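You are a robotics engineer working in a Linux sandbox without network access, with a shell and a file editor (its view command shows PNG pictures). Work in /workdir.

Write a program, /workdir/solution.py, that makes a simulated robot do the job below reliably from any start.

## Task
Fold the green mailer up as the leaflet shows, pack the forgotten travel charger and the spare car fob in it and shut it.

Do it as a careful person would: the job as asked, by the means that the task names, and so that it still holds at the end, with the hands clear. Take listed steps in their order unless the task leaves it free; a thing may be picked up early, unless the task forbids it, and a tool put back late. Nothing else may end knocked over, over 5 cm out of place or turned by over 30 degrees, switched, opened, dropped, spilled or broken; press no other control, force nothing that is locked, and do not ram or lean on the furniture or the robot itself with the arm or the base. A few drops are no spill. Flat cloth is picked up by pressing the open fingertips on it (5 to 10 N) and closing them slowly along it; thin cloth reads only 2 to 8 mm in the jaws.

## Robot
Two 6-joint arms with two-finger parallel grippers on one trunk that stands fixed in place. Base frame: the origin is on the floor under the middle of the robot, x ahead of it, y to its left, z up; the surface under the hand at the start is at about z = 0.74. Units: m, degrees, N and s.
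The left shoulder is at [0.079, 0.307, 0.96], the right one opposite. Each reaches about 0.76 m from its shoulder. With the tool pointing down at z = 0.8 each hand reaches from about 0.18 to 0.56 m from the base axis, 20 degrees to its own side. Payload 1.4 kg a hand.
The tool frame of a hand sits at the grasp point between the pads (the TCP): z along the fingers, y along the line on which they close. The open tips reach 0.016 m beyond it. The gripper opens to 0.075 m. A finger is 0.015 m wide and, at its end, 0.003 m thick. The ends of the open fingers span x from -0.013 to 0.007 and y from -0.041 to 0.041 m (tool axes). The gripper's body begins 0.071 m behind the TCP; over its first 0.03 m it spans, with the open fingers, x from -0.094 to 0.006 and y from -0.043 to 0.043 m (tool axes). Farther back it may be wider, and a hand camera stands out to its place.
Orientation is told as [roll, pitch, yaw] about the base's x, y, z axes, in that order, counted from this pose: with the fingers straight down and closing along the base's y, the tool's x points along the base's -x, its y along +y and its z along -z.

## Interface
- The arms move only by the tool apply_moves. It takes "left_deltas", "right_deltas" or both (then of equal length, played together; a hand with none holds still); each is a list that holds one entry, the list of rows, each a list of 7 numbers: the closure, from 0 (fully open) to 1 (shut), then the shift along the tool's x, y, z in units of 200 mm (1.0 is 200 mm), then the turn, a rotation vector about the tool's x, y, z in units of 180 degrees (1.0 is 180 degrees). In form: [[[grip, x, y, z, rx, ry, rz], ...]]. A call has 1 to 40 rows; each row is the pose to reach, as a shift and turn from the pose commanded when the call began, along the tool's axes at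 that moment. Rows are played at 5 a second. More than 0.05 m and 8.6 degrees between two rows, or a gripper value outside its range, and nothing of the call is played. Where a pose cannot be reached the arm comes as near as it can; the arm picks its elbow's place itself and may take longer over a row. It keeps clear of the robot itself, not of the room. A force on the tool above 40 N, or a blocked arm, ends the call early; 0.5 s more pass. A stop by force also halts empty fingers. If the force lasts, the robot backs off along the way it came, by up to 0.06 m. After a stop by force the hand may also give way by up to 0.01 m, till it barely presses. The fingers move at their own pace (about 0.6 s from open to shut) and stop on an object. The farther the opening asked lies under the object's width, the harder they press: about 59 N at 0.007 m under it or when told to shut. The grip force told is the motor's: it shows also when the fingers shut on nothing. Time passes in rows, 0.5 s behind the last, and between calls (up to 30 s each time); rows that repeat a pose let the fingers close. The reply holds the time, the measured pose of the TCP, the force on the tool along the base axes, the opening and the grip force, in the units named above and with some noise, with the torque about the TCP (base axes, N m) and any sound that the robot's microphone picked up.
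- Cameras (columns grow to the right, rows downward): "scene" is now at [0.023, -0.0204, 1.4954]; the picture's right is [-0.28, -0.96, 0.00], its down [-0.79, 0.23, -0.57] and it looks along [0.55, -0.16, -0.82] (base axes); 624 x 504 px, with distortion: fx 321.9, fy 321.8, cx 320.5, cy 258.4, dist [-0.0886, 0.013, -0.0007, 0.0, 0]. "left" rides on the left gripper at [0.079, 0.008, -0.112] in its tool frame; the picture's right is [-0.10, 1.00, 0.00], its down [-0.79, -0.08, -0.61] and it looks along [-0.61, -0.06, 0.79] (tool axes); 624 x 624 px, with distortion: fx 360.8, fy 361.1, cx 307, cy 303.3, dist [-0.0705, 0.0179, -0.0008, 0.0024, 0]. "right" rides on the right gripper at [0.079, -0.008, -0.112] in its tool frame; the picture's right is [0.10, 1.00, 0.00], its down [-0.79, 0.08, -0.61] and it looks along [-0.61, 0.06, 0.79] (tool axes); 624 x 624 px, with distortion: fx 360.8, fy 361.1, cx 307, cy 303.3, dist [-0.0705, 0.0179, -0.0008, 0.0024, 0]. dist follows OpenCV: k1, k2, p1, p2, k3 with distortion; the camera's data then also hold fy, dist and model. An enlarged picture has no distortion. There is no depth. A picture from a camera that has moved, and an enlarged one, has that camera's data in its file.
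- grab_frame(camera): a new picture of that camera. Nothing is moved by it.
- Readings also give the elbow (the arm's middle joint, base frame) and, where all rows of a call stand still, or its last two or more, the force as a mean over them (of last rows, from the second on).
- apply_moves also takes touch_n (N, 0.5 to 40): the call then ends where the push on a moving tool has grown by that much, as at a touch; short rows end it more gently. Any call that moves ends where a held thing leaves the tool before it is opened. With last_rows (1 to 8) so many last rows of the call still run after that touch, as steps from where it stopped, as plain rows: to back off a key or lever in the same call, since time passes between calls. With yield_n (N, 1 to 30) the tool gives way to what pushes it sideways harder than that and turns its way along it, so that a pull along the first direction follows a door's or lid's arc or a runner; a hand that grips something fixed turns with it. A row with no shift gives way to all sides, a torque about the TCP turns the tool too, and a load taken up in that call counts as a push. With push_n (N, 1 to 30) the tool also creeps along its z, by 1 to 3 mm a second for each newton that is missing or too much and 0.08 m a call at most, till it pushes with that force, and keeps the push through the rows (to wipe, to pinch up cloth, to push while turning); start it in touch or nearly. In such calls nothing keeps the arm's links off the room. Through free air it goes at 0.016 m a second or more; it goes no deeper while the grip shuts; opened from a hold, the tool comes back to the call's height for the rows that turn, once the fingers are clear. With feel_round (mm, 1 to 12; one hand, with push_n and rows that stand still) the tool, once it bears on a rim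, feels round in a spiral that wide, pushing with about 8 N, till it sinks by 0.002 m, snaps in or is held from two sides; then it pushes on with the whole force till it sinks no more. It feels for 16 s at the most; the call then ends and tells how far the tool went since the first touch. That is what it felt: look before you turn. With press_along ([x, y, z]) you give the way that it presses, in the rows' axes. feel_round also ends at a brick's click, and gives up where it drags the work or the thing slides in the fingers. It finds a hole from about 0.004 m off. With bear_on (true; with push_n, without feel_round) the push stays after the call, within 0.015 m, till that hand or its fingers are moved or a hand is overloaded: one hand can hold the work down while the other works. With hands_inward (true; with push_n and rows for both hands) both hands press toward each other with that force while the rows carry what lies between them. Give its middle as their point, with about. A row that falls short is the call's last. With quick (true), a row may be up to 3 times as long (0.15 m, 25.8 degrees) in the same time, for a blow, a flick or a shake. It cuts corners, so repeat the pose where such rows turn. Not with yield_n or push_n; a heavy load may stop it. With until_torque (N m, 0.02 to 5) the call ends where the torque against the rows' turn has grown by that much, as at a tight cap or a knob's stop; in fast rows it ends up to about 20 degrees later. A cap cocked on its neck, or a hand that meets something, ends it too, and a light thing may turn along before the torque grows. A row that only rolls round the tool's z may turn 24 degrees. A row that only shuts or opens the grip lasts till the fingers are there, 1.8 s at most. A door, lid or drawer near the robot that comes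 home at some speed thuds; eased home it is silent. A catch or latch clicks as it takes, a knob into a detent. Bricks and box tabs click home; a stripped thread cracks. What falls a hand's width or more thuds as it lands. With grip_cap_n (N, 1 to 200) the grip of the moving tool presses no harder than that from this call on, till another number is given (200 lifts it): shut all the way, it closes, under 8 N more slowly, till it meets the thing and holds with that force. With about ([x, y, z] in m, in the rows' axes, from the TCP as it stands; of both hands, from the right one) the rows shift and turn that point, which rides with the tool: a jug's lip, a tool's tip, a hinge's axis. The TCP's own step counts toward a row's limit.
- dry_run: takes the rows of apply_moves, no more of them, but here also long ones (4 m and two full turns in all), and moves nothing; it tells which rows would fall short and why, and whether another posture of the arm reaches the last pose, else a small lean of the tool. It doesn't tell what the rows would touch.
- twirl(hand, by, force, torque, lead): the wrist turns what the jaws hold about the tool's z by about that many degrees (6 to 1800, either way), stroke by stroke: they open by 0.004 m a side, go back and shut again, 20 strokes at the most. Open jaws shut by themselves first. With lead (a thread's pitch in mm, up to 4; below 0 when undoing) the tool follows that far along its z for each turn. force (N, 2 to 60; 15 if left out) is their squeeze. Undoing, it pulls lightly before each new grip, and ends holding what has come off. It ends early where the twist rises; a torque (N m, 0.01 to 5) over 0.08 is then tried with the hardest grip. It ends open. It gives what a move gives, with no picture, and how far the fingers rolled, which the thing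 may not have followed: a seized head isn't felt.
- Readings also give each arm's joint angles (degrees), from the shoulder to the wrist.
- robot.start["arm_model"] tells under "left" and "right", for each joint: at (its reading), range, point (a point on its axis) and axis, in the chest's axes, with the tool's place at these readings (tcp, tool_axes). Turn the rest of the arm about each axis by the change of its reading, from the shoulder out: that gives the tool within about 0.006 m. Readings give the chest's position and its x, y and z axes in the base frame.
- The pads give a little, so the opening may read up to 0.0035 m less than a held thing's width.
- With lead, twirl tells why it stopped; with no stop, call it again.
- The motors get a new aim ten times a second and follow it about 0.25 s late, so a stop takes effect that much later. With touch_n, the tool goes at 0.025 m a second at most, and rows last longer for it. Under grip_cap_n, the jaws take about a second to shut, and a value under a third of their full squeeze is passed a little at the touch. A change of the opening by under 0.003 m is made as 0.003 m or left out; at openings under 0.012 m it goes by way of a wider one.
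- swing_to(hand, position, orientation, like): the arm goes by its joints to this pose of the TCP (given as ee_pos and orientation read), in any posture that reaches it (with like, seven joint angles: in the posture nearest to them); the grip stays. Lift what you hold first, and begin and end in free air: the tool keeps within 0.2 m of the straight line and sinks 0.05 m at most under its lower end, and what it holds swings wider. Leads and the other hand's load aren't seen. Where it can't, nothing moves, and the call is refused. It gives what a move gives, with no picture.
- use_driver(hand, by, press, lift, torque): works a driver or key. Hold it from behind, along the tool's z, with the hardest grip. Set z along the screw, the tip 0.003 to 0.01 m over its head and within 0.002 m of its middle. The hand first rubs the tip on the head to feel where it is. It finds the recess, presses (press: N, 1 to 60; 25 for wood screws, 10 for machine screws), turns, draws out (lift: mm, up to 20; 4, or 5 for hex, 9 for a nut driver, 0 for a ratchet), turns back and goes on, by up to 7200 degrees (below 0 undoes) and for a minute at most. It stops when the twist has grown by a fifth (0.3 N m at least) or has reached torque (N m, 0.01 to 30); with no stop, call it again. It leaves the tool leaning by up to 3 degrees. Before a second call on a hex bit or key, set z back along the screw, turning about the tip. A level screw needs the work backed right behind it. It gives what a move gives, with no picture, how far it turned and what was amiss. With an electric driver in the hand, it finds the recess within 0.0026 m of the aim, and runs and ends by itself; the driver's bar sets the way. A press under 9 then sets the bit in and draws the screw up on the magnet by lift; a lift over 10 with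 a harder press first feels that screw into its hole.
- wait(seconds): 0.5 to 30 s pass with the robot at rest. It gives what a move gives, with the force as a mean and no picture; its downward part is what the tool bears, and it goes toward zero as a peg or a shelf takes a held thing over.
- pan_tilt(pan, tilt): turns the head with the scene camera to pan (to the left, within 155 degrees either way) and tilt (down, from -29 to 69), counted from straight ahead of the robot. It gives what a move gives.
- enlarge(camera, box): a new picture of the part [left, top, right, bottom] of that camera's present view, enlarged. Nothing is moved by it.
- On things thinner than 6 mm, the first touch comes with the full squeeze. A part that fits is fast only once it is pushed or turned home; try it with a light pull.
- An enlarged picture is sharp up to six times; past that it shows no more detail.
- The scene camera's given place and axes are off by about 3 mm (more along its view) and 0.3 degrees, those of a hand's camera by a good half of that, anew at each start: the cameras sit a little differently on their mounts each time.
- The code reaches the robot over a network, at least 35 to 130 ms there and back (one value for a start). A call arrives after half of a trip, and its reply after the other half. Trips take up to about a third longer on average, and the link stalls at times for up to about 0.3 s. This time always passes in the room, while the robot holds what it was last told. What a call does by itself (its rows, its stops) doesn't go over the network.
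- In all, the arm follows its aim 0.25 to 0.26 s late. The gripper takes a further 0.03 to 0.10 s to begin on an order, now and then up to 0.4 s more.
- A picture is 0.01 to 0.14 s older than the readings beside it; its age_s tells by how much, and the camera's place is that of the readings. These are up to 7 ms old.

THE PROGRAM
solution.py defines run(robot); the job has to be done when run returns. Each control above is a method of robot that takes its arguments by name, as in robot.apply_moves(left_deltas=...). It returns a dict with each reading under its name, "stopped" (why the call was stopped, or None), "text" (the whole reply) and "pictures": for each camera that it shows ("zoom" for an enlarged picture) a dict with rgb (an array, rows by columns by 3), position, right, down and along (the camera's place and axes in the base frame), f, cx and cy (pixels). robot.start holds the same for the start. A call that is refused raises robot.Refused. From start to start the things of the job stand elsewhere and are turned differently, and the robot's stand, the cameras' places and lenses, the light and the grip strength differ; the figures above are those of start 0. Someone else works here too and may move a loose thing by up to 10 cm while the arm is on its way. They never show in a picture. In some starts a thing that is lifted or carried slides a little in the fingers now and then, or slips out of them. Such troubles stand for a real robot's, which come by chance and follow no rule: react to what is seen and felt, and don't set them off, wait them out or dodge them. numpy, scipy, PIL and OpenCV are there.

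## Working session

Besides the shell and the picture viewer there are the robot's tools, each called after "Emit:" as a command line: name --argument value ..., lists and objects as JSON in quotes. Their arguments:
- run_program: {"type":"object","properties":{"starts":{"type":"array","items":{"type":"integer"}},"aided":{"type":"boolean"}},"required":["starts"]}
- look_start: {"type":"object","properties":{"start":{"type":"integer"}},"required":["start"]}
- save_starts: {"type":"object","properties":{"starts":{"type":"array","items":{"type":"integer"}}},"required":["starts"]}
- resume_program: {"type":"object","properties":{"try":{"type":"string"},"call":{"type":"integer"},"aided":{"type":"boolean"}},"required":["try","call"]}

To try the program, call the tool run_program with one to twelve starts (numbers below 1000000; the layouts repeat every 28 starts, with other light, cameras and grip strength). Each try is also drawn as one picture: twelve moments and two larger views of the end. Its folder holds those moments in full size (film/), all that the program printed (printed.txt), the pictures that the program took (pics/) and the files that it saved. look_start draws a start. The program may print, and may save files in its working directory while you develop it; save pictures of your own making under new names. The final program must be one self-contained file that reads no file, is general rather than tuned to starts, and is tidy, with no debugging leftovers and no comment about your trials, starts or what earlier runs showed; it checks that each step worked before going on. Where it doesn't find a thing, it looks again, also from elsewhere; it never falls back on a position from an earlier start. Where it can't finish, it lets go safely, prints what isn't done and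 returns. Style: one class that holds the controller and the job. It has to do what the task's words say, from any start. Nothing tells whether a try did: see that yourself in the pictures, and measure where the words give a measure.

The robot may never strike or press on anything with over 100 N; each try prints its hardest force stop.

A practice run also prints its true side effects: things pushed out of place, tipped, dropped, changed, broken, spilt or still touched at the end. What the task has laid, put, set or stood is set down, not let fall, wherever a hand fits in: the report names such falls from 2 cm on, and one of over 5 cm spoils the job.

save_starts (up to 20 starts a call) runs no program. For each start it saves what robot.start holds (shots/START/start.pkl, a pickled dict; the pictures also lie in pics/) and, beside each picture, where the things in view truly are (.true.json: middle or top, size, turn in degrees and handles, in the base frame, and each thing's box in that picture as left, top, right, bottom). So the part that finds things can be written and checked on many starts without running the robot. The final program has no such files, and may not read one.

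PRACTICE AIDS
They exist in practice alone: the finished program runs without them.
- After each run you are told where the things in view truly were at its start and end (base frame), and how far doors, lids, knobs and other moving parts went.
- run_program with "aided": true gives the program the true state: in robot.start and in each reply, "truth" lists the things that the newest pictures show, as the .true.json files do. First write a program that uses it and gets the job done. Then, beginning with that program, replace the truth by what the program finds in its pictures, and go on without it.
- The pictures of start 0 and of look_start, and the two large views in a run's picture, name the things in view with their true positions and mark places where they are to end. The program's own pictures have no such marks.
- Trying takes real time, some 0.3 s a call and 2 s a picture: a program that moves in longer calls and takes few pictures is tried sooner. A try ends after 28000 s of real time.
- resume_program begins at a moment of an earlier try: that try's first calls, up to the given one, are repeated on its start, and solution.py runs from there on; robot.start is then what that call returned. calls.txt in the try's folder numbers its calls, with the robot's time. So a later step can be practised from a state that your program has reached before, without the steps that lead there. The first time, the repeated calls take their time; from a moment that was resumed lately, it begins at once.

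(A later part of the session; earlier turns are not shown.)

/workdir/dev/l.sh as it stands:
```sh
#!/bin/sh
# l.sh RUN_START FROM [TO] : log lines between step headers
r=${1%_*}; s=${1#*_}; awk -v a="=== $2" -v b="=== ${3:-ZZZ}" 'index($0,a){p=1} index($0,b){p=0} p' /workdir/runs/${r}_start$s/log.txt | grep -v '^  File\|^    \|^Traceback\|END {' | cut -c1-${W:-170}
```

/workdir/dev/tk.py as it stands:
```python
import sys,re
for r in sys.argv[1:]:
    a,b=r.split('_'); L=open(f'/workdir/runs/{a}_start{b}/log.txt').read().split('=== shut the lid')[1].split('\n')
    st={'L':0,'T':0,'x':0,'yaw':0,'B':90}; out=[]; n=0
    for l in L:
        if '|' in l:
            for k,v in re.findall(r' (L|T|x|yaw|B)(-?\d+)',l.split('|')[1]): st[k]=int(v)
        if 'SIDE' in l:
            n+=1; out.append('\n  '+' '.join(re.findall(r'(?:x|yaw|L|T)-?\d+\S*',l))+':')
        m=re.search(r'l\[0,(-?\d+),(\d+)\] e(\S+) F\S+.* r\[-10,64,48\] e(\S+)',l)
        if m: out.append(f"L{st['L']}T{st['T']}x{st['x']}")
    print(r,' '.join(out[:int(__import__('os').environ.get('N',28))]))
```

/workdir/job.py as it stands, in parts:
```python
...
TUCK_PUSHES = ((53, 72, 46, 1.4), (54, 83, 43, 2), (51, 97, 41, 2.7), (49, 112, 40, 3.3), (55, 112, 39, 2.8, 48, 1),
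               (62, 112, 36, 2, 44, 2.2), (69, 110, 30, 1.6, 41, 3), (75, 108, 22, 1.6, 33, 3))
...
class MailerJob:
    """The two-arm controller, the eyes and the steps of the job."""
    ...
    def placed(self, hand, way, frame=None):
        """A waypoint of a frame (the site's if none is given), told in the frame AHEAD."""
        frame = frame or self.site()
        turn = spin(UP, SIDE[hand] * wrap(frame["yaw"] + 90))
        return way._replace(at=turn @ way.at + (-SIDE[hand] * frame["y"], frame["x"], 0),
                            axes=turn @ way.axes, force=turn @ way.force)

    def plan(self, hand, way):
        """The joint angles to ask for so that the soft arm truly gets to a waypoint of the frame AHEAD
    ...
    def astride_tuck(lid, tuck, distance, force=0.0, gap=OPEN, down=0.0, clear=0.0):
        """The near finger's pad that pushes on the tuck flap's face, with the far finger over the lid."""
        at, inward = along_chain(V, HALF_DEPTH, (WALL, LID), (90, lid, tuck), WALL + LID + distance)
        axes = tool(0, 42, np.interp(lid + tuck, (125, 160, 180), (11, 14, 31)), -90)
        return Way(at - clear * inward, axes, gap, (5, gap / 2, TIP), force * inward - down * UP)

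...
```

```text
truly, at the start (base frame, m): green mailer middle [0.35, -0.047, 0.741], turned -65.0 degrees; forgotten travel charger middle [0.349, 0.271, 0.75], turned -80.0 degrees; green mailer inside top [0.353, -0.045, 0.743], turned -65.0 degrees; spare car fob middle [0.49, -0.38, 0.748], turned 46.0 degrees; green mailer left outer wall middle [0.296, 0.071, 0.741], turned to -0.0 degrees (shut 90.0, open 0.0); green mailer left front ear middle [0.219, 0.023, 0.741], turned to -0.0 degrees (shut 90.0, open 0.0); green mailer left wall top middle [0.28, 0.105, 0.741], turned to 0.0 degrees (shut 90.0, open 0.0); green mailer left inner wall middle [0.265, 0.138, 0.741], turned to 0.0 degrees (shut 90.0, open 0.0); green mailer left back ear middle [0.382, 0.098, 0.741], turned to 0.0 degrees (shut 90.0, open 0.0); green mailer front wall middle [0.267, -0.085, 0.741], turned to 0.0 degrees (shut 90.0, open 0.0); green mailer right front ear middle [0.318, -0.192, 0.741], turned to -0.0 degrees (shut 90.0, open 0.0); green mailer right outer wall middle [0.404, -0.165, 0.741], turned to -0.0 degrees (shut 90.0, open 0.0); green mailer back wall middle [0.433, -0.009, 0.741], turned to -0.0 degrees (shut 90.0, open 0.0); green mailer right wall top middle [0.419, -0.199, 0.741], turned to 0.0 degrees (shut 90.0, open 0.0); green mailer right inner wall middle [0.434, -0.232, 0.741], turned to 0.0 degrees (shut 90.0, open 0.0); green mailer left lid wing middle [0.468, 0.128, 0.741], turned to 0.0 degrees (shut 90.0, open 0.0)
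truly, at the end (base frame, m): green mailer middle [0.404, 0.008, 0.741], turned -96.0 degrees; forgotten travel charger middle [0.408, 0.04, 0.753], turned -6.0 degrees; green mailer left wall top middle [0.414, 0.101, 0.809], turned to 89.9 degrees (shut 90.0, open 0.0); green mailer left front ear middle [0.382, 0.104, 0.774], turned to 89.5 degrees (shut 90.0, open 0.0); green mailer right wall top middle [0.394, -0.085, 0.809], turned to 83.0 degrees (shut 90.0, open 0.0); green mailer left outer wall middle [0.415, 0.104, 0.775], turned to 89.6 degrees (shut 90.0, open 0.0)
truly, parts that move: green mailer left outer wall turns from 90 (shut) to 0 (open) degrees: -0 at the start, -0 to 90.4 on the way, 89.6 at the end; green mailer left front ear turns from 90 (shut) to 0 (open) degrees: -0 at the start, -10.4 to 148.5 on the way, 89.5 at the end; green mailer left wall top turns from 90 (shut) to 0 (open) degrees: 0 at the start, -0.1 to 98.1 on the way, 89.9 at the end; green mailer left inner wall turns from 90 (shut) to 0 (open) degrees: 0 at the start, 0 to 110.7 on the way, 89.5 at the end; green mailer left back ear turns from 90 (shut) to 0 (open) degrees: 0 at the start, -8 to 160.1 on the way, 89.5 at the end; green mailer front wall turns from 90 (shut) to 0 (open) degrees: 0 at the start, 0 to 140 on the way, 89.2 at the end; green mailer right front ear turns from 90 (shut) to 0 (open) degrees: -0 at the start, -10.4 to 149.2 on the way, 89.5 at the end; green mailer right outer wall turns from 90 (shut) to 0 (open) degrees: -0 at the start, -0 to 91.1 on the way, 89.6 at the end
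shut the lid: a move was cut short: stopped in row 2 (left hand): the held thing left the tool; the commanded pose is now the measured one
while drawing back, a move was cut short: stopped in row 2 (left hand): the held thing left the tool; the commanded pose is now the measured one
The mailer is folded, packed and shut.

start 203: the program ran to its end; ended at 812 s after 693 calls; force stops 0; side effects: none; picture: runs/060_start203/film.png
truly, at the start (base frame, m): green mailer middle [0.368, -0.037, 0.741], turned -80.0 degrees; forgotten travel charger middle [0.396, 0.297, 0.75], turned 69.0 degrees; green mailer inside top [0.372, -0.036, 0.743], turned -80.0 degrees; spare car fob middle [0.586, -0.313, 0.748], turned 134.0 degrees; green mailer left front ear middle [0.258, 0.064, 0.741], turned to -0.0 degrees (shut 90.0, open 0.0); green mailer left outer wall middle [0.345, 0.091, 0.741], turned to -0.0 degrees (shut 90.0, open 0.0); green mailer left wall top middle [0.338, 0.127, 0.741], turned to 0.0 degrees (shut 90.0, open 0.0); green mailer left inner wall middle [0.331, 0.163, 0.741], turned to 0.0 degrees (shut 90.0, open 0.0); green mailer front wall middle [0.279, -0.053, 0.741], turned to 0.0 degrees (shut 90.0, open 0.0); green mailer left back ear middle [0.435, 0.096, 0.741], turned to 0.0 degrees (shut 90.0, open 0.0); green mailer back wall middle [0.458, -0.02, 0.741], turned to -0.0 degrees (shut 90.0, open 0.0); green mailer right front ear middle [0.301, -0.17, 0.741], turned to -0.0 degrees (shut 90.0, open 0.0); green mailer left lid wing middle [0.526, 0.104, 0.741], turned to 0.0 degrees (shut 90.0, open 0.0); green mailer right outer wall middle [0.392, -0.165, 0.741], turned to -0.0 degrees (shut 90.0, open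 0.0); green mailer right inner wall middle [0.405, -0.236, 0.741], turned to 0.0 degrees (shut 90.0, open 0.0); green mailer lid middle [0.546, -0.004, 0.741], turned to -0.0 degrees (shut 90.0, open 0.0)
truly, at the end (base frame, m): green mailer middle [0.349, 0.067, 0.741], turned -94.0 degrees; forgotten travel charger middle [0.35, 0.101, 0.753], turned -6.0 degrees; green mailer left wall top middle [0.356, 0.16, 0.809], turned to 89.8 degrees (shut 90.0, open 0.0); green mailer left lid wing middle [0.354, 0.15, 0.83], turned to 93.0 degrees (shut 90.0, open 0.0); green mailer left front ear middle [0.324, 0.162, 0.774], turned to 89.5 degrees (shut 90.0, open 0.0); green mailer left outer wall middle [0.356, 0.163, 0.775], turned to 89.6 degrees (shut 90.0, open 0.0); green mailer left inner wall middle [0.356, 0.156, 0.776], turned to 89.6 degrees (shut 90.0, open 0.0); green mailer tuck flap middle [0.301, 0.071, 0.87], turned to 78.1 degrees (shut 90.0, open 0.0); green mailer lid middle [0.365, 0.066, 0.848], turned to 44.7 degrees (shut 90.0, open 0.0)
truly, parts that move: green mailer left front ear turns from 90 (shut) to 0 (open) degrees: -0 at the start, -10.5 to 149.6 on the way, 89.5 at the end; green mailer left outer wall turns from 90 (shut) to 0 (open) degrees: -0 at the start, -0 to 90.4 on the way, 89.6 at the end; green mailer left wall top turns from 90 (shut) to 0 (open) degrees: 0 at the start, 0 to 98.9 on the way, 89.8 at the end; green mailer left inner wall turns from 90 (shut) to 0 (open) degrees: 0 at the start, 0 to 107.8 on the way, 89.6 at the end; green mailer front wall turns from 90 (shut) to 0 (open) degrees: 0 at the start, 0 to 140.1 on the way, 89.6 at the end; green mailer left back ear turns from 90 (shut) to 0 (open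) degrees: 0 at the start, -8.3 to 160.5 on the way, 89.5 at the end; green mailer back wall turns from 90 (shut) to 0 (open) degrees: -0 at the start, -0 to 139 on the way, 90.9 at the end; green mailer right front ear turns from 90 (shut) to 0 (open) degrees: -0 at the start, -10.5 to 150.9 on the way, 89.5 at the end
shut the lid: a move was cut short: stopped in row 2 (left hand): the held thing left the tool; the commanded pose is now the measured one
shut the lid: a move was cut short: stopped in row 2 (left hand): the held thing left the tool; the commanded pose is now the measured one
Not done: shut the lid and all after it (it did not work in several tries).

start 204: the program ran to its end; ended at 635 s after 577 calls; force stops 0; side effects: none; picture: runs/060_start204/film.png
truly, at the start (base frame, m): green mailer middle [0.495, 0.031, 0.741], turned -128.0 degrees; forgotten travel charger middle [0.497, 0.375, 0.75], turned 22.0 degrees; green mailer inside top [0.499, 0.029, 0.743], turned -128.0 degrees; spare car fob middle [0.503, -0.245, 0.748], turned 43.0 degrees; green mailer front wall middle [0.424, 0.088, 0.741], turned to 0.0 degrees (shut 90.0, open 0.0); green mailer right front ear middle [0.352, -0.006, 0.741], turned to -0.0 degrees (shut 90.0, open 0.0); green mailer left front ear middle [0.499, 0.18, 0.741], turned to -0.0 degrees (shut 90.0, open 0.0); green mailer right outer wall middle [0.415, -0.07, 0.741], turned to -0.0 degrees (shut 90.0, open 0.0); green mailer right wall top middle [0.392, -0.099, 0.741], turned to -0.0 degrees (shut 90.0, open 0.0); green mailer left outer wall middle [0.576, 0.133, 0.741], turned to -0.0 degrees (shut 90.0, open 0.0); green mailer right inner wall middle [0.369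, -0.128, 0.741], turned to 0.0 degrees (shut 90.0, open 0.0); green mailer left wall top middle [0.599, 0.162, 0.741], turned to 0.0 degrees (shut 90.0, open 0.0); green mailer back wall middle [0.567, -0.025, 0.741], turned to -0.0 degrees (shut 90.0, open 0.0); green mailer right back ear middle [0.492, -0.117, 0.741], turned to 0.0 degrees (shut 90.0, open 0.0); green mailer left inner wall middle [0.622, 0.191, 0.741], turned to 0.0 degrees (shut 90.0, open 0.0); green mailer left back ear middle [0.639, 0.069, 0.741], turned to 0.0 degrees (shut 90.0, open 0.0)
truly, at the end (base frame, m): green mailer middle [0.367, -0.004, 0.741], turned -96.0 degrees; forgotten travel charger middle [0.37, 0.031, 0.753], turned -7.0 degrees; green mailer right wall top middle [0.357, -0.096, 0.809], turned to 89.9 degrees (shut 90.0, open 0.0); green mailer left wall top middle [0.378, 0.089, 0.809], turned to 82.5 degrees (shut 90.0, open 0.0); green mailer right outer wall middle [0.357, -0.1, 0.775], turned to 89.6 degrees (shut 90.0, open 0.0); green mailer right front ear middle [0.325, -0.093, 0.774], turned to 89.5 degrees (shut 90.0, open 0.0); green mailer left front ear middle [0.345, 0.092, 0.774], turned to 89.5 degrees (shut 90.0, open 0.0); green mailer right inner wall middle [0.358, -0.093, 0.776], turned to 89.4 degrees (shut 90.0, open 0.0); green mailer left outer wall middle [0.378, 0.092, 0.775], turned to 89.6 degrees (shut 90.0, open 0.0); green mailer right lid wing middle [0.359, -0.088, 0.781], turned to 90.9 degrees (shut 90.0, open 0.0); green mailer left inner wall middle [0.377, 0.085, 0.776], turned to 96.8 degrees (shut 90.0, open 0.0); green mailer left lid wing middle [0.378, 0.08, 0.781], turned to 92.6 degrees (shut 90.0, open 0.0)
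truly, parts that move: green mailer front wall turns from 90 (shut) to 0 (open) degrees: 0 at the start, 0 to 138.4 on the way, 89.2 at the end; green mailer right front ear turns from 90 (shut) to 0 (open) degrees: -0 at the start, -7 to 149.7 on the way, 89.5 at the end; green mailer left front ear turns from 90 (shut) to 0 (open) degrees: -0 at the start, -7 to 147.7 on the way, 89.5 at the end; green mailer right outer wall turns from 90 (shut) to 0 (open) degrees: -0 at the start, -0.7 to 90.4 on the way, 89.6 at the end; green mailer right wall top turns from 90 (shut) to 0 (open) degrees: -0 at the start, -0 to 98.4 on the way, 89.9 at the end; green mailer left outer wall turns from 90 (shut) to 0 (open) degrees: -0 at the start, -0 to 91.2 on the way, 89.6 at the end; green mailer right inner wall turns from 90 (shut) to 0 (open) degrees: 0 at the start, 0 to 107.1 on the way, 89.4 at the end; green mailer left wall top turns from 90 (shut) to 0 (open) degrees: 0 at the start, 0 to 82.9 on the way, 82.5 at the end
The mailer is folded, packed and shut.

start 206: the program ran to its end; ended at 850 s after 760 calls; force stops 0; side effects: none; picture: runs/060_start206/film.png
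truly, at the start (base frame, m): green mailer middle [0.489, 0.017, 0.741], turned 27.0 degrees; forgotten travel charger middle [0.493, 0.335, 0.75], turned 0.0 degrees; green mailer inside top [0.487, 0.021, 0.743], turned 27.0 degrees; spare car fob middle [0.575, -0.195, 0.748], turned -44.0 degrees; green mailer tuck flap middle [0.366, 0.253, 0.741], turned to -0.0 degrees (shut 90.0, open 0.0); green mailer right lid wing middle [0.503, 0.228, 0.741], turned to 0.0 degrees (shut 90.0, open 0.0); green mailer lid middle [0.406, 0.177, 0.741], turned to -0.0 degrees (shut 90.0, open 0.0); green mailer left front ear middle [0.425, -0.117, 0.741], turned to -0.0 degrees (shut 90.0, open 0.0); green mailer left inner wall middle [0.309, -0.077, 0.741], turned to -0.0 degrees (shut 90.0, open 0.0)
truly, at the end (base frame, m): green mailer middle [0.351, 0.093, 0.741], turned -101.0 degrees; forgotten travel charger middle [0.355, 0.133, 0.753], turned -13.0 degrees; green mailer left lid wing middle [0.366, 0.176, 0.829], turned to 91.4 degrees (shut 90.0, open 0.0); green mailer left wall top middle [0.369, 0.185, 0.809], turned to 81.6 degrees (shut 90.0, open 0.0); green mailer left front ear middle [0.338, 0.191, 0.774], turned to 89.5 degrees (shut 90.0, open 0.0); green mailer left outer wall middle [0.37, 0.188, 0.775], turned to 89.6 degrees (shut 90.0, open 0.0); green mailer left inner wall middle [0.368, 0.181, 0.777], turned to 97.7 degrees (shut 90.0, open 0.0); green mailer tuck flap middle [0.303, 0.103, 0.868], turned to 79.8 degrees (shut 90.0, open 0.0); green mailer lid middle [0.366, 0.09, 0.847], turned to 45.3 degrees (shut 90.0, open 0.0); green mailer front wall middle [0.294, 0.105, 0.775], turned to 89.5 degrees (shut 90.0, open 0.0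)
truly, parts that move: green mailer tuck flap turns from 90 (shut) to 0 (open) degrees: -0 at the start, -0 to 138.5 on the way, 79.8 at the end; green mailer right lid wing turns from 90 (shut) to 0 (open) degrees: 0 at the start, -0.2 to 162.1 on the way, 94.5 at the end; green mailer lid turns from 90 (shut) to 0 (open) degrees: -0 at the start, -2.7 to 76.3 on the way, 45.3 at the end; green mailer left front ear turns from 90 (shut) to 0 (open) degrees: -0 at the start, -8.6 to 142.4 on the way, 89.5 at the end; green mailer left inner wall turns from 90 (shut) to 0 (open) degrees: -0 at the start, -0 to 108.4 on the way, 97.7 at the end; green mailer left lid wing turns from 90 (shut) to 0 (open) degrees: 0 at the start, 0 to 157.2 on the way, 91.4 at the end; green mailer left wall top turns from 90 (shut) to 0 (open) degrees: -0 at the start, -0 to 98.1 on the way, 81.6 at the end; green mailer left outer wall turns from 90 (shut) to 0 (open) degrees: -0 at the start, -0.6 to 90.4 on the way, 89.6 at the end
shut the lid: a move was cut short: stopped in row 1 (left hand): the held thing left the tool; the commanded pose is now the measured one
shut the lid: a move was cut short: stopped in row 1 (left hand): the held thing left the tool; the commanded pose is now the measured one
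Not done: shut the lid and all after it (it did not work in several tries).

start 207: the program ran to its end; ended at 176 s after 240 calls; force stops 0; side effects: none; picture: runs/060_start207/film.png
truly, at the start (base frame, m): green mailer middle [0.439, -0.16, 0.741], turned -8.0 degrees; forgotten travel charger middle [0.406, 0.252, 0.75], turned 158.0 degrees; green mailer inside top [0.439, -0.156, 0.743], turned -8.0 degrees; spare car fob middle [0.465, -0.537, 0.748], turned -128.0 degrees; green mailer tuck flap middle [0.476, 0.103, 0.741], turned to -0.0 degrees (shut 90.0, open 0.0); green mailer left front ear middle [0.309, -0.233, 0.741], turned to -0.0 degrees (shut 90.0, open 0.0); green mailer left lid wing middle [0.355, 0.034, 0.741], turned to 0.0 degrees (shut 90.0, open 0.0); green mailer front wall middle [0.426, -0.25, 0.741], turned to 0.0 degrees (shut 90.0, open 0.0)
truly, at the end (base frame, m): green mailer middle [0.439, -0.16, 0.741], turned -8.0 degrees; forgotten travel charger middle [0.406, 0.252, 0.75], turned 158.0 degrees; green mailer inside top [0.439, -0.156, 0.743], turned -8.0 degrees; spare car fob middle [0.465, -0.537, 0.748], turned -128.0 degrees; green mailer left front ear middle [0.309, -0.233, 0.741], turned to -0.0 degrees (shut 90.0, open 0.0); green mailer front wall middle [0.426, -0.25, 0.741], turned to 0.0 degrees (shut 90.0, open 0.0); green mailer right front ear middle [0.544, -0.266, 0.741], turned to -0.0 degrees (shut 90.0, open 0.0); green mailer left outer wall middle [0.31, -0.142, 0.741], turned to -0.0 degrees (shut 90.0, open 0.0); green mailer left wall top middle [0.274, -0.137, 0.741], turned to -0.0 degrees (shut 90.0, open 0.0); green mailer left inner wall middle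 [0.238, -0.132, 0.741], turned to -0.0 degrees (shut 90.0, open 0.0)
truly, parts that move: green mailer tuck flap turns from 90 (shut) to 0 (open) degrees: -0 at the start, -0 to -0 on the way, -0 at the end; green mailer left front ear turns from 90 (shut) to 0 (open) degrees: -0 at the start, -0 to -0 on the way, -0 at the end; green mailer left lid wing turns from 90 (shut) to 0 (open) degrees: 0 at the start, 0 to 0 on the way, 0 at the end; green mailer front wall turns from 90 (shut) to 0 (open) degrees: 0 at the start, 0 to 0 on the way, 0 at the end; green mailer right front ear turns from 90 (shut) to 0 (open) degrees: -0 at the start, -0 to -0 on the way, -0 at the end; green mailer left outer wall turns from 90 (shut) to 0 (open) degrees: -0 at the start, -0 to -0 on the way, -0 at the end; green mailer left wall top turns from 90 (shut) to 0 (open) degrees: -0 at the start, -0 to -0 on the way, -0 at the end; green mailer left inner wall turns from 90 (shut) to 0 (open) degrees: -0 at the start, -0 to -0 on the way, -0 at the end
clear the charger out of the way: the charger is not to be seen
clear the charger out of the way: the charger is not to be seen
clear the charger out of the way: the charger is not to be seen
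clear the charger out of the way: the charger is not to be seen
clear the charger out of the way: the charger is not to be seen
clear the charger out of the way: the charger is not to be seen
Not done: clear the charger out of the way and all after it (it did not work in several tries).

start 208: the program ran to its end; ended at 619 s after 561 calls; force stops 0; side effects: none; picture: runs/060_start208/film.png
truly, at the start (base frame, m): green mailer middle [0.409, -0.007, 0.741], turned -144.0 degrees; forgotten travel charger middle [0.509, 0.227, 0.75], turned -105.0 degrees; green mailer inside top [0.412, -0.011, 0.743], turned -144.0 degrees; spare car fob middle [0.37, -0.562, 0.748], turned 93.0 degrees; green mailer left front ear middle [0.451, 0.135, 0.741], turned to -0.0 degrees (shut 90.0, open 0.0); green mailer right lid wing middle [0.428, -0.218, 0.741], turned to 0.0 degrees (shut 90.0, open 0.0); green mailer front wall middle [0.355, 0.066, 0.741], turned to 0.0 degrees (shut 90.0, open 0.0)
truly, at the end (base frame, m): green mailer middle [0.392, 0.0, 0.741], turned -92.0 degrees; forgotten travel charger middle [0.396, 0.033, 0.753], turned 178.0 degrees; green mailer right wall top middle [0.39, -0.093, 0.809], turned to 88.5 degrees (shut 90.0, open 0.0); green mailer left wall top middle [0.395, 0.093, 0.809], turned to 81.3 degrees (shut 90.0, open 0.0); green mailer right front ear middle [0.357, -0.092, 0.774], turned to 89.5 degrees (shut 90.0, open 0.0); green mailer right outer wall middle [0.389, -0.096, 0.775], turned to 89.6 degrees (shut 90.0, open 0.0); green mailer left front ear middle [0.363, 0.094, 0.774], turned to 89.5 degrees (shut 90.0, open 0.0); green mailer right inner wall middle [0.39, -0.089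, 0.776], turned to 90.9 degrees (shut 90.0, open 0.0); green mailer left outer wall middle [0.395, 0.096, 0.775], turned to 89.6 degrees (shut 90.0, open 0.0); green mailer right lid wing middle [0.391, -0.084, 0.781], turned to 92.7 degrees (shut 90.0, open 0.0)
truly, parts that move: green mailer left front ear turns from 90 (shut) to 0 (open) degrees: -0 at the start, -10.5 to 147.2 on the way, 89.5 at the end; green mailer right lid wing turns from 90 (shut) to 0 (open) degrees: 0 at the start, 0 to 159.4 on the way, 92.7 at the end; green mailer front wall turns from 90 (shut) to 0 (open) degrees: 0 at the start, 0 to 140.1 on the way, 89.2 at the end; green mailer right back ear turns from 90 (shut) to 0 (open) degrees: 0 at the start, -8.2 to 161 on the way, 89.5 at the end; green mailer right inner wall turns from 90 (shut) to 0 (open) degrees: 0 at the start, 0 to 110 on the way, 90.9 at the end; green mailer right wall top turns from 90 (shut) to 0 (open) degrees: -0 at the start, -0.1 to 98.2 on the way, 88.5 at the end; green mailer tuck flap turns from 90 (shut) to 0 (open) degrees: -0 at the start, -0 to 134.7 on the way, 88.4 at the end; green mailer right outer wall turns from 90 (shut) to 0 (open) degrees: -0 at the start, -0 to 90.4 on the way, 89.6 at the end
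The mailer is folded, packed and shut.

start 210: the program ran to its end; ended at 591 s after 552 calls; force stops 0; side effects: none; picture: runs/060_start210/film.png
truly, at the start (base frame, m): green mailer middle [0.467, -0.071, 0.741], turned -103.0 degrees; forgotten travel charger middle [0.533, 0.368, 0.75], turned 134.0 degrees; green mailer inside top [0.471, -0.072, 0.743], turned -103.0 degrees; spare car fob middle [0.59, -0.334, 0.748], turned -120.0 degrees; green mailer right inner wall middle [0.421, -0.268, 0.741], turned to 0.0 degrees (shut 90.0, open 0.0); green mailer right wall top middle [0.429, -0.233, 0.741], turned to 0.0 degrees (shut 90.0, open 0.0); green mailer right outer wall middle [0.437, -0.197, 0.741], turned to -0.0 degrees (shut 90.0, open 0.0); green mailer right front ear middle [0.353, -0.165, 0.741], turned to -0.0 degrees (shut 90.0, open 0.0)
truly, at the end (base frame, m): green mailer middle [0.392, 0.005, 0.741], turned -90.0 degrees; forgotten travel charger middle [0.592, 0.363, 0.75], turned -174.0 degrees; green mailer inside top [0.396, 0.005, 0.743], turned -90.0 degrees; spare car fob middle [0.6, -0.357, 0.748], turned 175.0 degrees; green mailer right inner wall middle [0.391, -0.127, 0.831], turned to 30.8 degrees (shut 90.0, open 0.0); green mailer right wall top middle [0.391, -0.136, 0.796], turned to 25.7 degrees (shut 90.0, open 0.0); green mailer left lid wing middle [0.45, 0.114, 0.865], turned to 0.7 degrees (shut 90.0, open 0.0); green mailer right lid wing middle [0.449, -0.105, 0.865], turned to 0.9 degrees (shut 90.0, open 0.0); green mailer right outer wall middle [0.391, -0.113, 0.767], turned to 49.5 degrees (shut 90.0, open 0.0); green mailer left wall top middle [0.392, 0.098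, 0.809], turned to 88.9 degrees (shut 90.0, open 0.0); green mailer left front ear middle [0.36, 0.098, 0.774], turned to 89.5 degrees (shut 90.0, open 0.0); green mailer left outer wall middle [0.392, 0.101, 0.775], turned to 89.6 degrees (shut 90.0, open 0.0); green mailer right front ear middle [0.359, -0.089, 0.774], turned to 86.5 degrees (shut 90.0, open 0.0); green mailer left inner wall middle [0.392, 0.094, 0.776], turned to 90.5 degrees (shut 90.0, open 0.0)
truly, parts that move: green mailer right inner wall turns from 90 (shut) to 0 (open) degrees: 0 at the start, 0 to 58.8 on the way, 30.8 at the end; green mailer right wall top turns from 90 (shut) to 0 (open) degrees: 0 at the start, -0.1 to 50.5 on the way, 25.7 at the end; green mailer right outer wall turns from 90 (shut) to 0 (open) degrees: -0 at the start, -0.7 to 90.4 on the way, 49.5 at the end; green mailer right front ear turns from 90 (shut) to 0 (open) degrees: -0 at the start, -6.4 to 147.7 on the way, 86.5 at the end; green mailer right back ear turns from 90 (shut) to 0 (open) degrees: 0 at the start, -5.8 to 160 on the way, 86.5 at the end; green mailer left front ear turns from 90 (shut) to 0 (open) degrees: -0 at the start, -6.4 to 144.8 on the way, 89.5 at the end; green mailer left outer wall turns from 90 (shut) to 0 (open) degrees: -0 at the start, -0 to 91.3 on the way, 89.6 at the end; green mailer front wall turns from 90 (shut) to 0 (open) degrees: 0 at the start, 0 to 138.1 on the way, 89.8 at the end
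roll in the right side: the tabs do not click home
roll in the right side: the side wall jams
roll in the right side: a move was cut short: stopped in row 13 (right hand): the held thing left the tool; the commanded pose is now the measured one
roll in the right side: the side wall jams
Not done: roll in the right side and all after it (it did not work in several tries).

start 216: the program ran to its end; ended at 899 s after 791 calls; force stops 0; side effects: none; picture: runs/060_start216/film.png
truly, at the start (base frame, m): green mailer middle [0.491, -0.108, 0.741], turned -115.0 degrees; forgotten travel charger middle [0.435, 0.179, 0.75], turned -70.0 degrees; green mailer inside top [0.494, -0.11, 0.743], turned -115.0 degrees; spare car fob middle [0.652, -0.384, 0.748], turned -28.0 degrees; green mailer right inner wall middle [0.406, -0.293, 0.741], turned to 0.0 degrees (shut 90.0, open 0.0); green mailer right wall top middle [0.421, -0.26, 0.741], turned to 0.0 degrees (shut 90.0, open 0.0)
truly, at the end (base frame, m): green mailer middle [0.349, 0.09, 0.741], turned -101.0 degrees; forgotten travel charger middle [0.358, 0.122, 0.753], turned -11.0 degrees; spare car fob middle [0.351, 0.053, 0.751], turned -9.0 degrees; green mailer left lid wing middle [0.366, 0.172, 0.835], turned to 93.5 degrees (shut 90.0, open 0.0); green mailer left wall top middle [0.367, 0.181, 0.809], turned to 81.6 degrees (shut 90.0, open 0.0); green mailer left front ear middle [0.335, 0.187, 0.774], turned to 89.5 degrees (shut 90.0, open 0.0); green mailer left outer wall middle [0.367, 0.185, 0.775], turned to 89.6 degrees (shut 90.0, open 0.0); green mailer left inner wall middle [0.366, 0.178, 0.777], turned to 97.7 degrees (shut 90.0, open 0.0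); green mailer tuck flap middle [0.308, 0.098, 0.877], turned to 81.7 degrees (shut 90.0, open 0.0); green mailer lid middle [0.368, 0.086, 0.851], turned to 39.9 degrees (shut 90.0, open 0.0); green mailer front wall middle [0.293, 0.101, 0.775], turned to 89.6 degrees (shut 90.0, open 0.0)
truly, parts that move: green mailer right inner wall turns from 90 (shut) to 0 (open) degrees: 0 at the start, 0 to 108 on the way, 90.8 at the end; green mailer right wall top turns from 90 (shut) to 0 (open) degrees: 0 at the start, 0 to 99 on the way, 88.6 at the end; green mailer right outer wall turns from 90 (shut) to 0 (open) degrees: -0 at the start, -0.8 to 90.4 on the way, 89.6 at the end; green mailer right front ear turns from 90 (shut) to 0 (open) degrees: -0 at the start, -6.9 to 150.4 on the way, 89.5 at the end; green mailer right back ear turns from 90 (shut) to 0 (open) degrees: 0 at the start, -5.5 to 163.3 on the way, 89.5 at the end; green mailer right lid wing turns from 90 (shut) to 0 (open) degrees: 0 at the start, 0 to 162.6 on the way, 94.6 at the end; green mailer left front ear turns from 90 (shut) to 0 (open) degrees: -0 at the start, -6.9 to 144.9 on the way, 89.5 at the end; green mailer front wall turns from 90 (shut) to 0 (open) degrees: 0 at the start, 0 to 138.4 on the way, 89.6 at the end
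roll in the right side: the side wall does not close
pack the charger: the charger is no longer where it was seen
shut the lid: a move was cut short: stopped in row 1 (left hand): the held thing left the tool; the commanded pose is now the measured one
shut the lid: a move was cut short: stopped in row 1 (left hand): the held thing left the tool; the commanded pose is now the measured one
Not done: shut the lid and all after it (it did not work in several tries).

start 220: the program ran to its end; ended at 695 s after 618 calls; force stops 0; side effects: none; picture: runs/060_start220/film.png
truly, at the start (base frame, m): green mailer middle [0.463, -0.147, 0.741], turned -64.0 degrees; forgotten travel charger middle [0.503, 0.228, 0.75], turned 48.0 degrees; green mailer inside top [0.467, -0.146, 0.743], turned -64.0 degrees; spare car fob middle [0.68, -0.393, 0.748], turned -72.0 degrees; green mailer left inner wall middle [0.373, 0.035, 0.741], turned to 0.0 degrees (shut 90.0, open 0.0); green mailer left wall top middle [0.39, 0.002, 0.741], turned to 0.0 degrees (shut 90.0, open 0.0); green mailer left front ear middle [0.331, -0.081, 0.741], turned to -0.0 degrees (shut 90.0, open 0.0); green mailer left outer wall middle [0.406, -0.031, 0.741], turned to -0.0 degrees (shut 90.0, open 0.0); green mailer left back ear middle [0.491, -0.001, 0.741], turned to 0.0 degrees (shut 90.0, open 0.0); green mailer front wall middle [0.382, -0.188, 0.741], turned to 0.0 degrees (shut 90.0, open 0.0); green mailer left lid wing middle [0.577, 0.031, 0.741], turned to 0.0 degrees (shut 90.0, open 0.0); green mailer back wall middle [0.545, -0.107, 0.741], turned to -0.0 degrees (shut 90.0, open 0.0); green mailer right front ear middle [0.436, -0.293, 0.741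], turned to -0.0 degrees (shut 90.0, open 0.0)
truly, at the end (base frame, m): green mailer middle [0.426, 0.011, 0.741], turned -95.0 degrees; forgotten travel charger middle [0.43, 0.046, 0.753], turned -5.0 degrees; green mailer left wall top middle [0.434, 0.104, 0.809], turned to 89.1 degrees (shut 90.0, open 0.0); green mailer left front ear middle [0.402, 0.107, 0.774], turned to 89.5 degrees (shut 90.0, open 0.0); green mailer right wall top middle [0.418, -0.081, 0.809], turned to 79.0 degrees (shut 90.0, open 0.0); green mailer left outer wall middle [0.435, 0.108, 0.775], turned to 89.6 degrees (shut 90.0, open 0.0)
truly, parts that move: green mailer left inner wall turns from 90 (shut) to 0 (open) degrees: 0 at the start, 0 to 108.8 on the way, 90.3 at the end; green mailer left wall top turns from 90 (shut) to 0 (open) degrees: 0 at the start, 0 to 98.3 on the way, 89.1 at the end; green mailer left front ear turns from 90 (shut) to 0 (open) degrees: -0 at the start, -6.9 to 145.1 on the way, 89.5 at the end; green mailer left outer wall turns from 90 (shut) to 0 (open) degrees: -0 at the start, -0.6 to 90.4 on the way, 89.6 at the end; green mailer left back ear turns from 90 (shut) to 0 (open) degrees: 0 at the start, -8.6 to 166.6 on the way, 89.5 at the end; green mailer front wall turns from 90 (shut) to 0 (open) degrees: 0 at the start, 0 to 138.3 on the way, 89.3 at the end; green mailer left lid wing turns from 90 (shut) to 0 (open) degrees: 0 at the start, 0 to 161 on the way, 93.7 at the end; green mailer back wall turns from 90 (shut) to 0 (open) degrees: -0 at the start, -0.1 to 139.2 on the way, 91.1 at the end
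clear the fob out of the way: the fob is no longer where it was seen
shut the lid: a move was cut short: stopped in row 3 (left hand): the held thing left the tool; the commanded pose is now the measured one
The mailer is folded, packed and shut.
```

```bash
cd /workdir
N=24 python3 dev/tk.py 060_197 060_198 060_200 060_202 060_203 060_204 060_206 060_208 060_216 060_220 | cut -c1-200 | sed 's/x[0-9][0-9][0-9] / /g' | grep -v "^  .*: *$"
```

```text
060_197 L82T0 
  x348(+0.7) yaw-96(+0.5) L51(+2) T45(-3): L46T112 
  x349(-0.0) yaw-98(+0.4) L49(+1) T63(-2): L48T65 L54T70 L62T70 L62T80 L59T99 L68T94 L73T90 L75T87 L77T87x354
060_198 L76T59x0 
  x372(-3.7) yaw-92(+0.2) L47(+2) T45(-2): L41T116 
  x372(-3.8) yaw-94(+0.5) L45(+2) T67(-1): L43T70 L53T77 L56T84 L54T98 L50T114 L56T117 L61T122 L65T124 L67T137x367
060_200 L77T61 
  x412(+3.2) yaw-91(+0.1) L48(+2) T47(-1): L42T118 
  x416(+2.6) yaw-93(+0.0) L46(+2) T68(-1): L44T72 L54T80 L54T89 L51T104 L47T120 L55T122 L58T130 L64T130 L66T143x401
060_202 L74T63x0 
  x400(+0.7) yaw-91(+0.2) L46(+2) T47(-1): L44T115 
  x404(+0.1) yaw-93(+0.1) L45(+2) T66(-1): L44T69 L52T77 L52T85 L50T102 L47T115 L54T115 L62T115 L67T115 
060_203 L76T60x0 
  x397(-5.0) yaw-89(-0.6) L47(+2) T45(-2): L42T117x0 
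  x398(-5.5) yaw-90(-0.4) L46(+2) T67(-2): L45T70x0 L53T78 L53T87 L50T101 L46T116 L52T122 L58T130 L63T132 
  x371(-5.0) yaw-93(+0.3) L47(+2) T74(-2): L47T78 L47T84 L50T92 L46T105 L42T119 L48T125 L55T130 L60T134x364
060_204 L83T0 
  x371(-1.4) yaw-91(-0.3) L52(+2) T44(-3): L43T115 
  x371(-1.0) yaw-93(+0.1) L46(+1) T66(-1): L45T67 L55T73 L61T76 L59T89 L55T108 L63T112 L67T112 L70T114 L72T122 
060_206 L76T58x0 
  x402(+0.3) yaw-92(-0.3) L48(+2) T45(-1): L43T114 
  x409(+0.9) yaw-95(-0.5) L47(+2) T65(-2): L45T69 L55T74 L58T81 L57T96 L52T115 L61T119 L66T115 L66T120 L66T133 
  x409(+0.3) yaw-98(+0.1) L38(+3) T68(-1): L38T72 L51T82 L53T90 L51T105 L46T121 L52T119 L59T121 L64T126 L64T137 
060_208 L76T62x0 
  x398(+4.3) yaw-89(-0.4) L47(+2) T45(-2): L42T118 
  x401(+4.0) yaw-91(+0.1) L45(+2) T67(-1): L43T71 L53T78 L56T86 L53T100 L50T115 L56T120 L62T122 L65T124 L67T135 
060_216 L77T57x0 
  x402(-0.4) yaw-93(+0.4) L47(+2) T44(-2): L43T117 
  x404(-0.3) yaw-94(-0.2) L46(+2) T67(-1): L44T70 L53T76 L57T84 L55T97 L50T114 L59T116 L64T122 L64T123 L68T135 
  x381(-3.7) yaw-99(+0.0) L47(+1) T76(-2): L46T78 L49T82 L49T90 L49T104 L44T118 L48T122 L58T124 L63T129 L67T140x370
060_220 L76T66x0 
  x413(-1.8) yaw-90(-0.4) L47(+2) T45(-4): L43T115 
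  x419(-2.4) yaw-93(+0.3) L46(+2) T65(-2): L45T69 L55T75 L57T84 L55T100 L51T115 L58T115 L66T109 
```

```bash
cd /workdir && W=190 dev/l.sh 060_197 "shut the lid" | sed -n '22,42p'; W=190 dev/l.sh 060_203 "shut the lid" | sed -n '22,42p'
```

```text
[537 t621] SIDE x349(-0.0) y16(+3.6) yaw-98(+0.4) L49(+1) T63(-2)
[539 t624]  l[0,-78,131] e[3,-2,2] F[0,-1,0] | 
[541 t627]  r[-10,64,48] e[1,1,-1] F[1,0,-1] |  fob[347, -24, -8, 11]
[543 t628]  l[0,-75,124] e[4,-3,1] F[0,0,1] r[-10,64,48] e[1,0,-2] F[3,0,-1] |  x347
[545 t629]  l[0,-68,110] e[3,-3,2] F[-2,2,0] r[-10,64,48] e[1,-3,0] F[2,0,0] |  L54 T70
[547 t630]  l[0,-61,102] e[4,-3,2] F[-1,0,0] r[-10,64,48] e[0,-3,-1] F[0,-1,1] |  L62
[549 t631]  l[0,-50,103] e[4,-9,-1] F[-2,0,0] r[-10,64,48] e[1,-4,-1] F[3,0,0] |  T80
[551 t632]  l[0,-34,105] e[5,-13,0] F[-5,1,3] r[-10,64,48] e[1,-2,-1] F[3,-1,0] |  L59 T99 charger[348, 47, -9, 13]
[553 t634]  l[0,-33,95] e[7,-15,-4] F[-3,2,4] r[-10,64,48] e[2,1,0] F[3,-1,1] |  x351 yaw-101 F91 L68 T94 charger[353, 46, -10, 13] fob[349, -25, -10, 11]
[555 t635]  l[0,-35,89] e[8,-17,-8] F[-3,0,0] r[-10,64,48] e[2,2,0] F[2,-1,0] |  L73 T90
[557 t636]  l[0,-38,86] e[9,-16,-9] F[0,-1,0] r[-10,64,48] e[1,3,0] F[0,-2,0] |  L75 T87 charger[355, 47, -11, 13]
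[559 t637]  l[0,-40,84] e[9,-13,-7] F[0,-2,0] w31.1 r[-10,64,48] e[2,4,0] F[2,-1,1] |  x354 L77 fob[351, -25, -11, 11]
[561 t641]  l[150,-65,162] e[4,-3,2] F[0,0,-1] r[-10,67,48] e[2,2,1] F[0,0,1] |  L49 T85
[563 t643]  r[160,100,120] e[-1,-1,-1] F[0,0,0] |  T65
[565 t645]  l[270,375,175] e[1,-2,2] F[-2,-1,0] r[270,375,175] e[1,-2,-2] F[1,1,0] | 
[566 t645] LOOK(2.6s) x351(-2.7) y16(+3.9) yaw-102(-0.4) L50(+1) T56(-10)
[568 t650]  l[55,72,48] e[2,-5,1] F[3,0,0] r[55,72,48] e[-1,3,0] F[0,0,0] | 
[570 t652]  l[55,64,48] e[1,-5,-1] F[0,0,0] r[55,64,48] e[0,-1,0] F[-2,1,0] | 
[572 t654]  l[160,75,100] e[5,-5,4] F[2,0,0] r[160,75,100] e[-1,-4,1] F[3,1,-1] | 
[574 t655]  l[270,375,175] e[2,-1,0] F[2,0,0] r[270,375,175] e[-1,-2,-2] F[1,0,-1] | 
[575 t655] LOOK(2.5s) x351(-3.0) y16(+3.9) yaw-102(-0.2) L50(+1) T37(-28)
[500 t598] SIDE x398(-5.5) y-1(-3.0) yaw-90(-0.4) L46(+2) T67(-2)
[502 t602]  l[0,-74,135] e[0,1,1] F[0,0,1] | 
[504 t605]  r[-10,64,48] e[1,2,-1] F[2,1,-2] |  yaw-91 fob[402, -32, 180, 11]
[506 t606]  l[0,-71,127] e[0,-1,1] F[0,0,1] r[-10,64,48] e[1,0,-1] F[5,0,1] |  T70
[508 t607]  l[0,-69,110] e[1,-1,0] F[0,0,2] r[-10,64,48] e[1,-1,0] F[4,0,-1] |  x400 L53 T78 charger[402, 33, -3, 13]
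[510 t608]  l[0,-63,103] e[2,-1,-1] F[-2,1,2] r[-10,64,48] e[1,-1,0] F[3,-1,-1] |  T87
[512 t609]  l[0,-51,106] e[2,-2,-2] F[-4,1,0] r[-10,64,48] e[1,-2,0] F[1,-1,1] |  L50 T101 fob[400, -32, 179, 11]
[514 t610]  l[0,-40,106] e[2,1,0] F[-3,2,0] r[-10,64,48] e[1,-3,0] F[1,-2,0] |  L46 T116
[516 t612]  l[0,-45,95] e[1,6,1] F[1,-2,1] r[-10,64,48] e[1,-2,0] F[2,0,1] |  L52 T122
[518 t613]  l[0,-51,85] e[1,10,2] F[3,-2,0] w42.3 r[-10,64,48] e[1,-7,0] F[-1,-1,1] |  x396 L58 T130 charger[399, 36, -4, 13] fob[397, -30, 178, 11]
[520 t615]   !! stopped in row 2 (left hand): the held thing left the tool; the commanded pose is now the measured one
[520 t615]  l[0,-58,77] e[3,11,4] F[2,-1,2] r[-10,64,48] e[0,-10,-2] F[0,0,0] |  x391 y5 L63 T132 charger[393, 38, -4, 13] fob[391, -29, 179, 11]
[520 t615] WITHDRAW
RuntimeError: a move was cut short: stopped in row 2 (left hand): the held thing left the tool; the commanded pose is now the measured one
[540 t630]   !! right hand would fall short: row 3, 4, 5, 6, 7, 8 (row 3: joint 4 at its end (1 is at the shoulder); short by 0.028 m and 0.0 degrees; no clear posture reaches the last pose 
[544 t632] RELOCATE x370(-6.5) y30(-2.5) yaw-93(+0.3) L46(+1) T67(-9)
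[545 t632] LOOK(6.5s) x371(-5.0) y30(-2.1) yaw-93(+0.3) L48(+4) T38(-38)
[547 t643]  r[186,-30,258] e[1,-1,0] F[-1,0,0] |  x376 y32 yaw-93 L45 T76 charger[377, 65, -4, 13] fob[376, -2, 179, 11]
[550 t644]  r[270,375,175] e[-1,-2,0] F[-2,1,-1] | 
[550 t644] SIDE x371(-5.0) y30(-2.1) yaw-93(+0.3) L47(+2) T74(-2)
[552 t649]  l[0,-73,127] e[0,-1,0] F[0,0,2] | 
```

```bash
cd /workdir && W=170 dev/l.sh 060_197 "bend the tuck" | sed -n '1,22p'; W=170 dev/l.sh 060_204 "shut the lid" | sed -n '1,8p'; W=170 dev/l.sh 060_198 "shut the lid" | sed -n '1,8p'; for s in 197 198 200 202 203 204 206 208 216 220; do echo -n "$s: "; dev/l.sh 060_$s "bend the tuck" "shut the" | grep LOOK | tail -1 | cut -c12-100; done
```

```text
[480 t537] === bend the tuck flap (wall 1460)
[482 t541]  l[125,62,229] e[3,-5,-3] F[-3,0,-1] |  T8 charger[366, 46, -5, 13]
[484 t542]  l[270,375,175] e[-1,0,2] F[4,-1,0] | 
[485 t542] LOOK(0.3s) x367(+0.5) y15(+3.7) yaw-96(-0.0) F89(-1) B89(-1) T5(-3) LW91(-0) RW96(-1)
[487 t545]  l[55,56,202] e[-1,-3,3] F[-1,1,0] | 
[489 t547]  l[55,56,202] e[0,-2,4] F[1,0,-1] w2.2 |  x363 y13 yaw-97 L-0 T5 charger[363, 46, -6, 13] fob[363, -24, -7, 12]
[491 t550]  l[55,42,183] e[2,-4,4] F[0,-1,6] w2.2 |  x361 y15 yaw-99 tilt5 L2 T84 charger[364, 48, -8, 18] fob[361, -22, -8, 16]
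[494 t559]  l[118,25,217] e[3,-3,0] F[-1,-3,0] |  x363 y13 tilt0 L-1 T47 charger[364, 47, -7, 13] fob[363, -23, -7, 11]
[496 t561]  l[270,375,175] e[0,-1,2] F[0,0,0] | 
[497 t561] LOOK(0.2s) x364(+0.9) y16(+3.4) yaw-98(+0.3) F89(-1) B90(-0) T45(-2) LW91(-0) RW96(-1)
[497 t561] === shut the lid (wall 1502)
[499 t564]  l[0,56,212] e[3,-6,3] F[1,0,1] | 
[501 t566]  l[0,-53,143] e[1,-2,5] F[2,-1,3] |  x347 yaw-96 tilt6 B91 L46 charger[345, 46, -5, 14] fob[347, -24, -5, 12]
[503 t571]  r[-10,64,48] e[1,1,-3] F[2,0,-1] | 
[505 t573]  l[0,-74,82] e[3,1,7] F[-1,0,2] r[-10,64,48] e[2,-7,-3] F[1,0,-1] |  tilt1 L82
[508 t580]  l[140,-37,205] e[4,-4,2] F[0,0,0] r[-10,64,48] e[-1,0,-1] F[0,0,0] |  L49 charger[347, 46, -5, 13]
[510 t583]  r[160,100,120] e[-2,0,-2] F[-3,0,0] | 
[512 t585]  l[270,375,175] e[3,-3,0] F[-2,-1,-2] r[270,375,175] e[0,1,-2] F[0,0,0] | 
[513 t585] LOOK(2.3s) x348(+0.7) y16(+3.7) yaw-96(+0.5) L51(+3) T34(-14)
[515 t589]  r[186,-30,258] e[1,0,0] F[2,-1,2] | 
[518 t591]  r[270,375,175] e[0,-1,0] F[-1,1,-1] | 
[518 t591] SIDE x348(+0.7) y16(+3.7) yaw-96(+0.5) L51(+2) T45(-3)
[491 t526] === shut the lid (wall 1353)
[493 t529]  l[0,55,212] e[0,1,3] F[2,-2,1] | 
[495 t531]  l[0,-53,143] e[-3,6,5] F[2,-1,2] |  x372 tilt5 B91 L50 charger[372, 27, -2, 16] fob[376, -44, 0, 15]
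[497 t536]  r[-10,64,48] e[3,0,-2] F[4,0,0] | 
[499 t538]  l[0,-74,82] e[-3,10,7] F[0,1,2] r[-10,64,48] e[1,-6,-3] F[3,0,-1] |  tilt2 L83 charger[372, 27, -2, 14] fob[377, -44, 0, 13]
[502 t545]  l[140,-37,206] e[-1,1,-1] F[0,-1,1] r[-10,64,48] e[1,0,-1] F[-2,0,0] |  tilt0 L50 fob[377, -44, 0, 11]
[504 t547]  r[160,100,120] e[-1,1,0] F[2,1,0] | 
[506 t549]  l[270,375,175] e[-1,0,-1] F[-1,1,0] r[270,375,175] e[-1,1,-1] F[1,0,0] | 
[485 t563] === shut the lid (wall 1451)
[487 t566]  l[0,55,212] e[0,0,2] F[-1,1,0] | 
[489 t568]  l[0,-53,143] e[-5,6,5] F[2,-1,2] |  T59 L45
[491 t573]  r[-10,64,48] e[-1,4,0] F[3,1,-1] |  B91
[493 t575]  l[0,-74,82] e[0,0,0] F[-1,0,2] r[-10,64,48] e[0,1,2] F[2,0,1] |  yaw-92 L76 fob[373, -42, 179, 11]
[496 t583]  l[140,-37,206] e[1,0,-1] F[1,0,-2] r[-10,64,48] e[0,2,2] F[0,-1,0] |  L45
[498 t585]  r[160,100,120] e[-2,0,0] F[-2,0,-1] |  T47
[500 t587]  l[270,375,175] e[-1,0,1] F[-1,-1,0] r[270,375,175] e[-1,0,0] F[2,-1,1] | 
197: LOOK(0.2s) x364(+0.9) y16(+3.4) yaw-98(+0.3) F89(-1) B90(-0) T45(-2) LW91(-0) RW96(-1)
198: LOOK(0.2s) x374(-3.5) y-5(+3.8) yaw-91(-0.2) F89(-1) B91(+1) T45(-2) LW95(+0) RW95(+1)
200: LOOK(0.2s) x411(+3.5) y0(-4.6) yaw-91(+0.2) F89(-1) B89(-0) T46(-2) LW95(-1) RW94(-0)
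202: LOOK(0.2s) x399(+1.2) y-0(-1.0) yaw-91(+0.2) F89(-1) B89(-0) T46(-2) LW93(-1) RW96(-1)
203: LOOK(0.2s) x397(-4.7) y-2(-3.5) yaw-88(-0.3) F89(-1) B90(+1) T45(-2) LW93(-0) RW93(+1)
204: LOOK(0.2s) x380(+2.0) y-5(+1.4) yaw-91(-0.3) F89(-0) B90(+1) T45(-2) LW93(-0) RW92(+0)
206: LOOK(0.2s) x401(+0.8) y1(-0.8) yaw-93(-0.6) F89(-0) B89(-1) T45(-1) LW91(-1) RW93(-2)
208: LOOK(0.2s) x397(+4.2) y-6(-3.6) yaw-90(+0.4) F88(-1) B91(+1) T45(-2) LW85(-10) RW93(-0)
216: LOOK(0.2s) x401(+0.1) y7(-1.3) yaw-93(+0.4) F89(-0) B91(+1) T45(-1) LW94(-0) RW95(+0)
220: LOOK(0.2s) x412(-1.9) y7(-3.7) yaw-90(-0.2) F89(-1) B89(-1) T46(-2) LW93(-1) RW96(-1)
```

```bash
cd /workdir && cat > tmp/lean.py <<'X'
import sys,pickle,glob; sys.path.insert(0,'/workdir')
import solution
from job import *
def load(r):
    a,b=r.split('_'); fs=sorted(glob.glob(f'/workdir/runs/{a}_start{b}/state_*.pkl'),key=lambda f:int(f.split('_')[-1][:-4]))
    j=MailerJob.__new__(MailerJob); j.__dict__.update(pickle.load(open(fs[-1],'rb'))); return j
if __name__=='__main__':
  j=load('060_197')
  for x,y,yaw in ((348,16,-98),(348,0,-90),(370,0,-93),(390,0,-90),(420,0,-90)):
    j.mailer.update(x=x,y=y,yaw=yaw); o=[]
    for st in ((49,63,51),*TUCK_PUSHES):
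        w=j.placed('left',j.astride_tuck(*st)); q,m=j.plan('left',w); o.append(f'{m:.0f}')
    print(x,y,yaw,o,q.round())
X
python3 tmp/lean.py
```

```text
348 16 -98 ['40', '39', '39', '41', '42', '32', '25', '20', '18'] [ 47.   9. 150. -25.  76. -54.]
348 0 -90 ['40', '39', '39', '41', '41', '33', '27', '23', '21'] [ 53.  12. 147. -26.  87. -44.]
370 0 -93 ['45', '44', '44', '46', '47', '38', '31', '26', '24'] [ 48.  14. 144. -24.  81. -49.]
390 0 -90 ['48', '47', '47', '49', '50', '41', '34', '30', '28'] [ 47.  17. 140. -24.  82. -48.]
420 0 -90 ['54', '54', '54', '56', '57', '47', '40', '35', '33'] [ 43.  20. 135. -21.  79. -51.]
```

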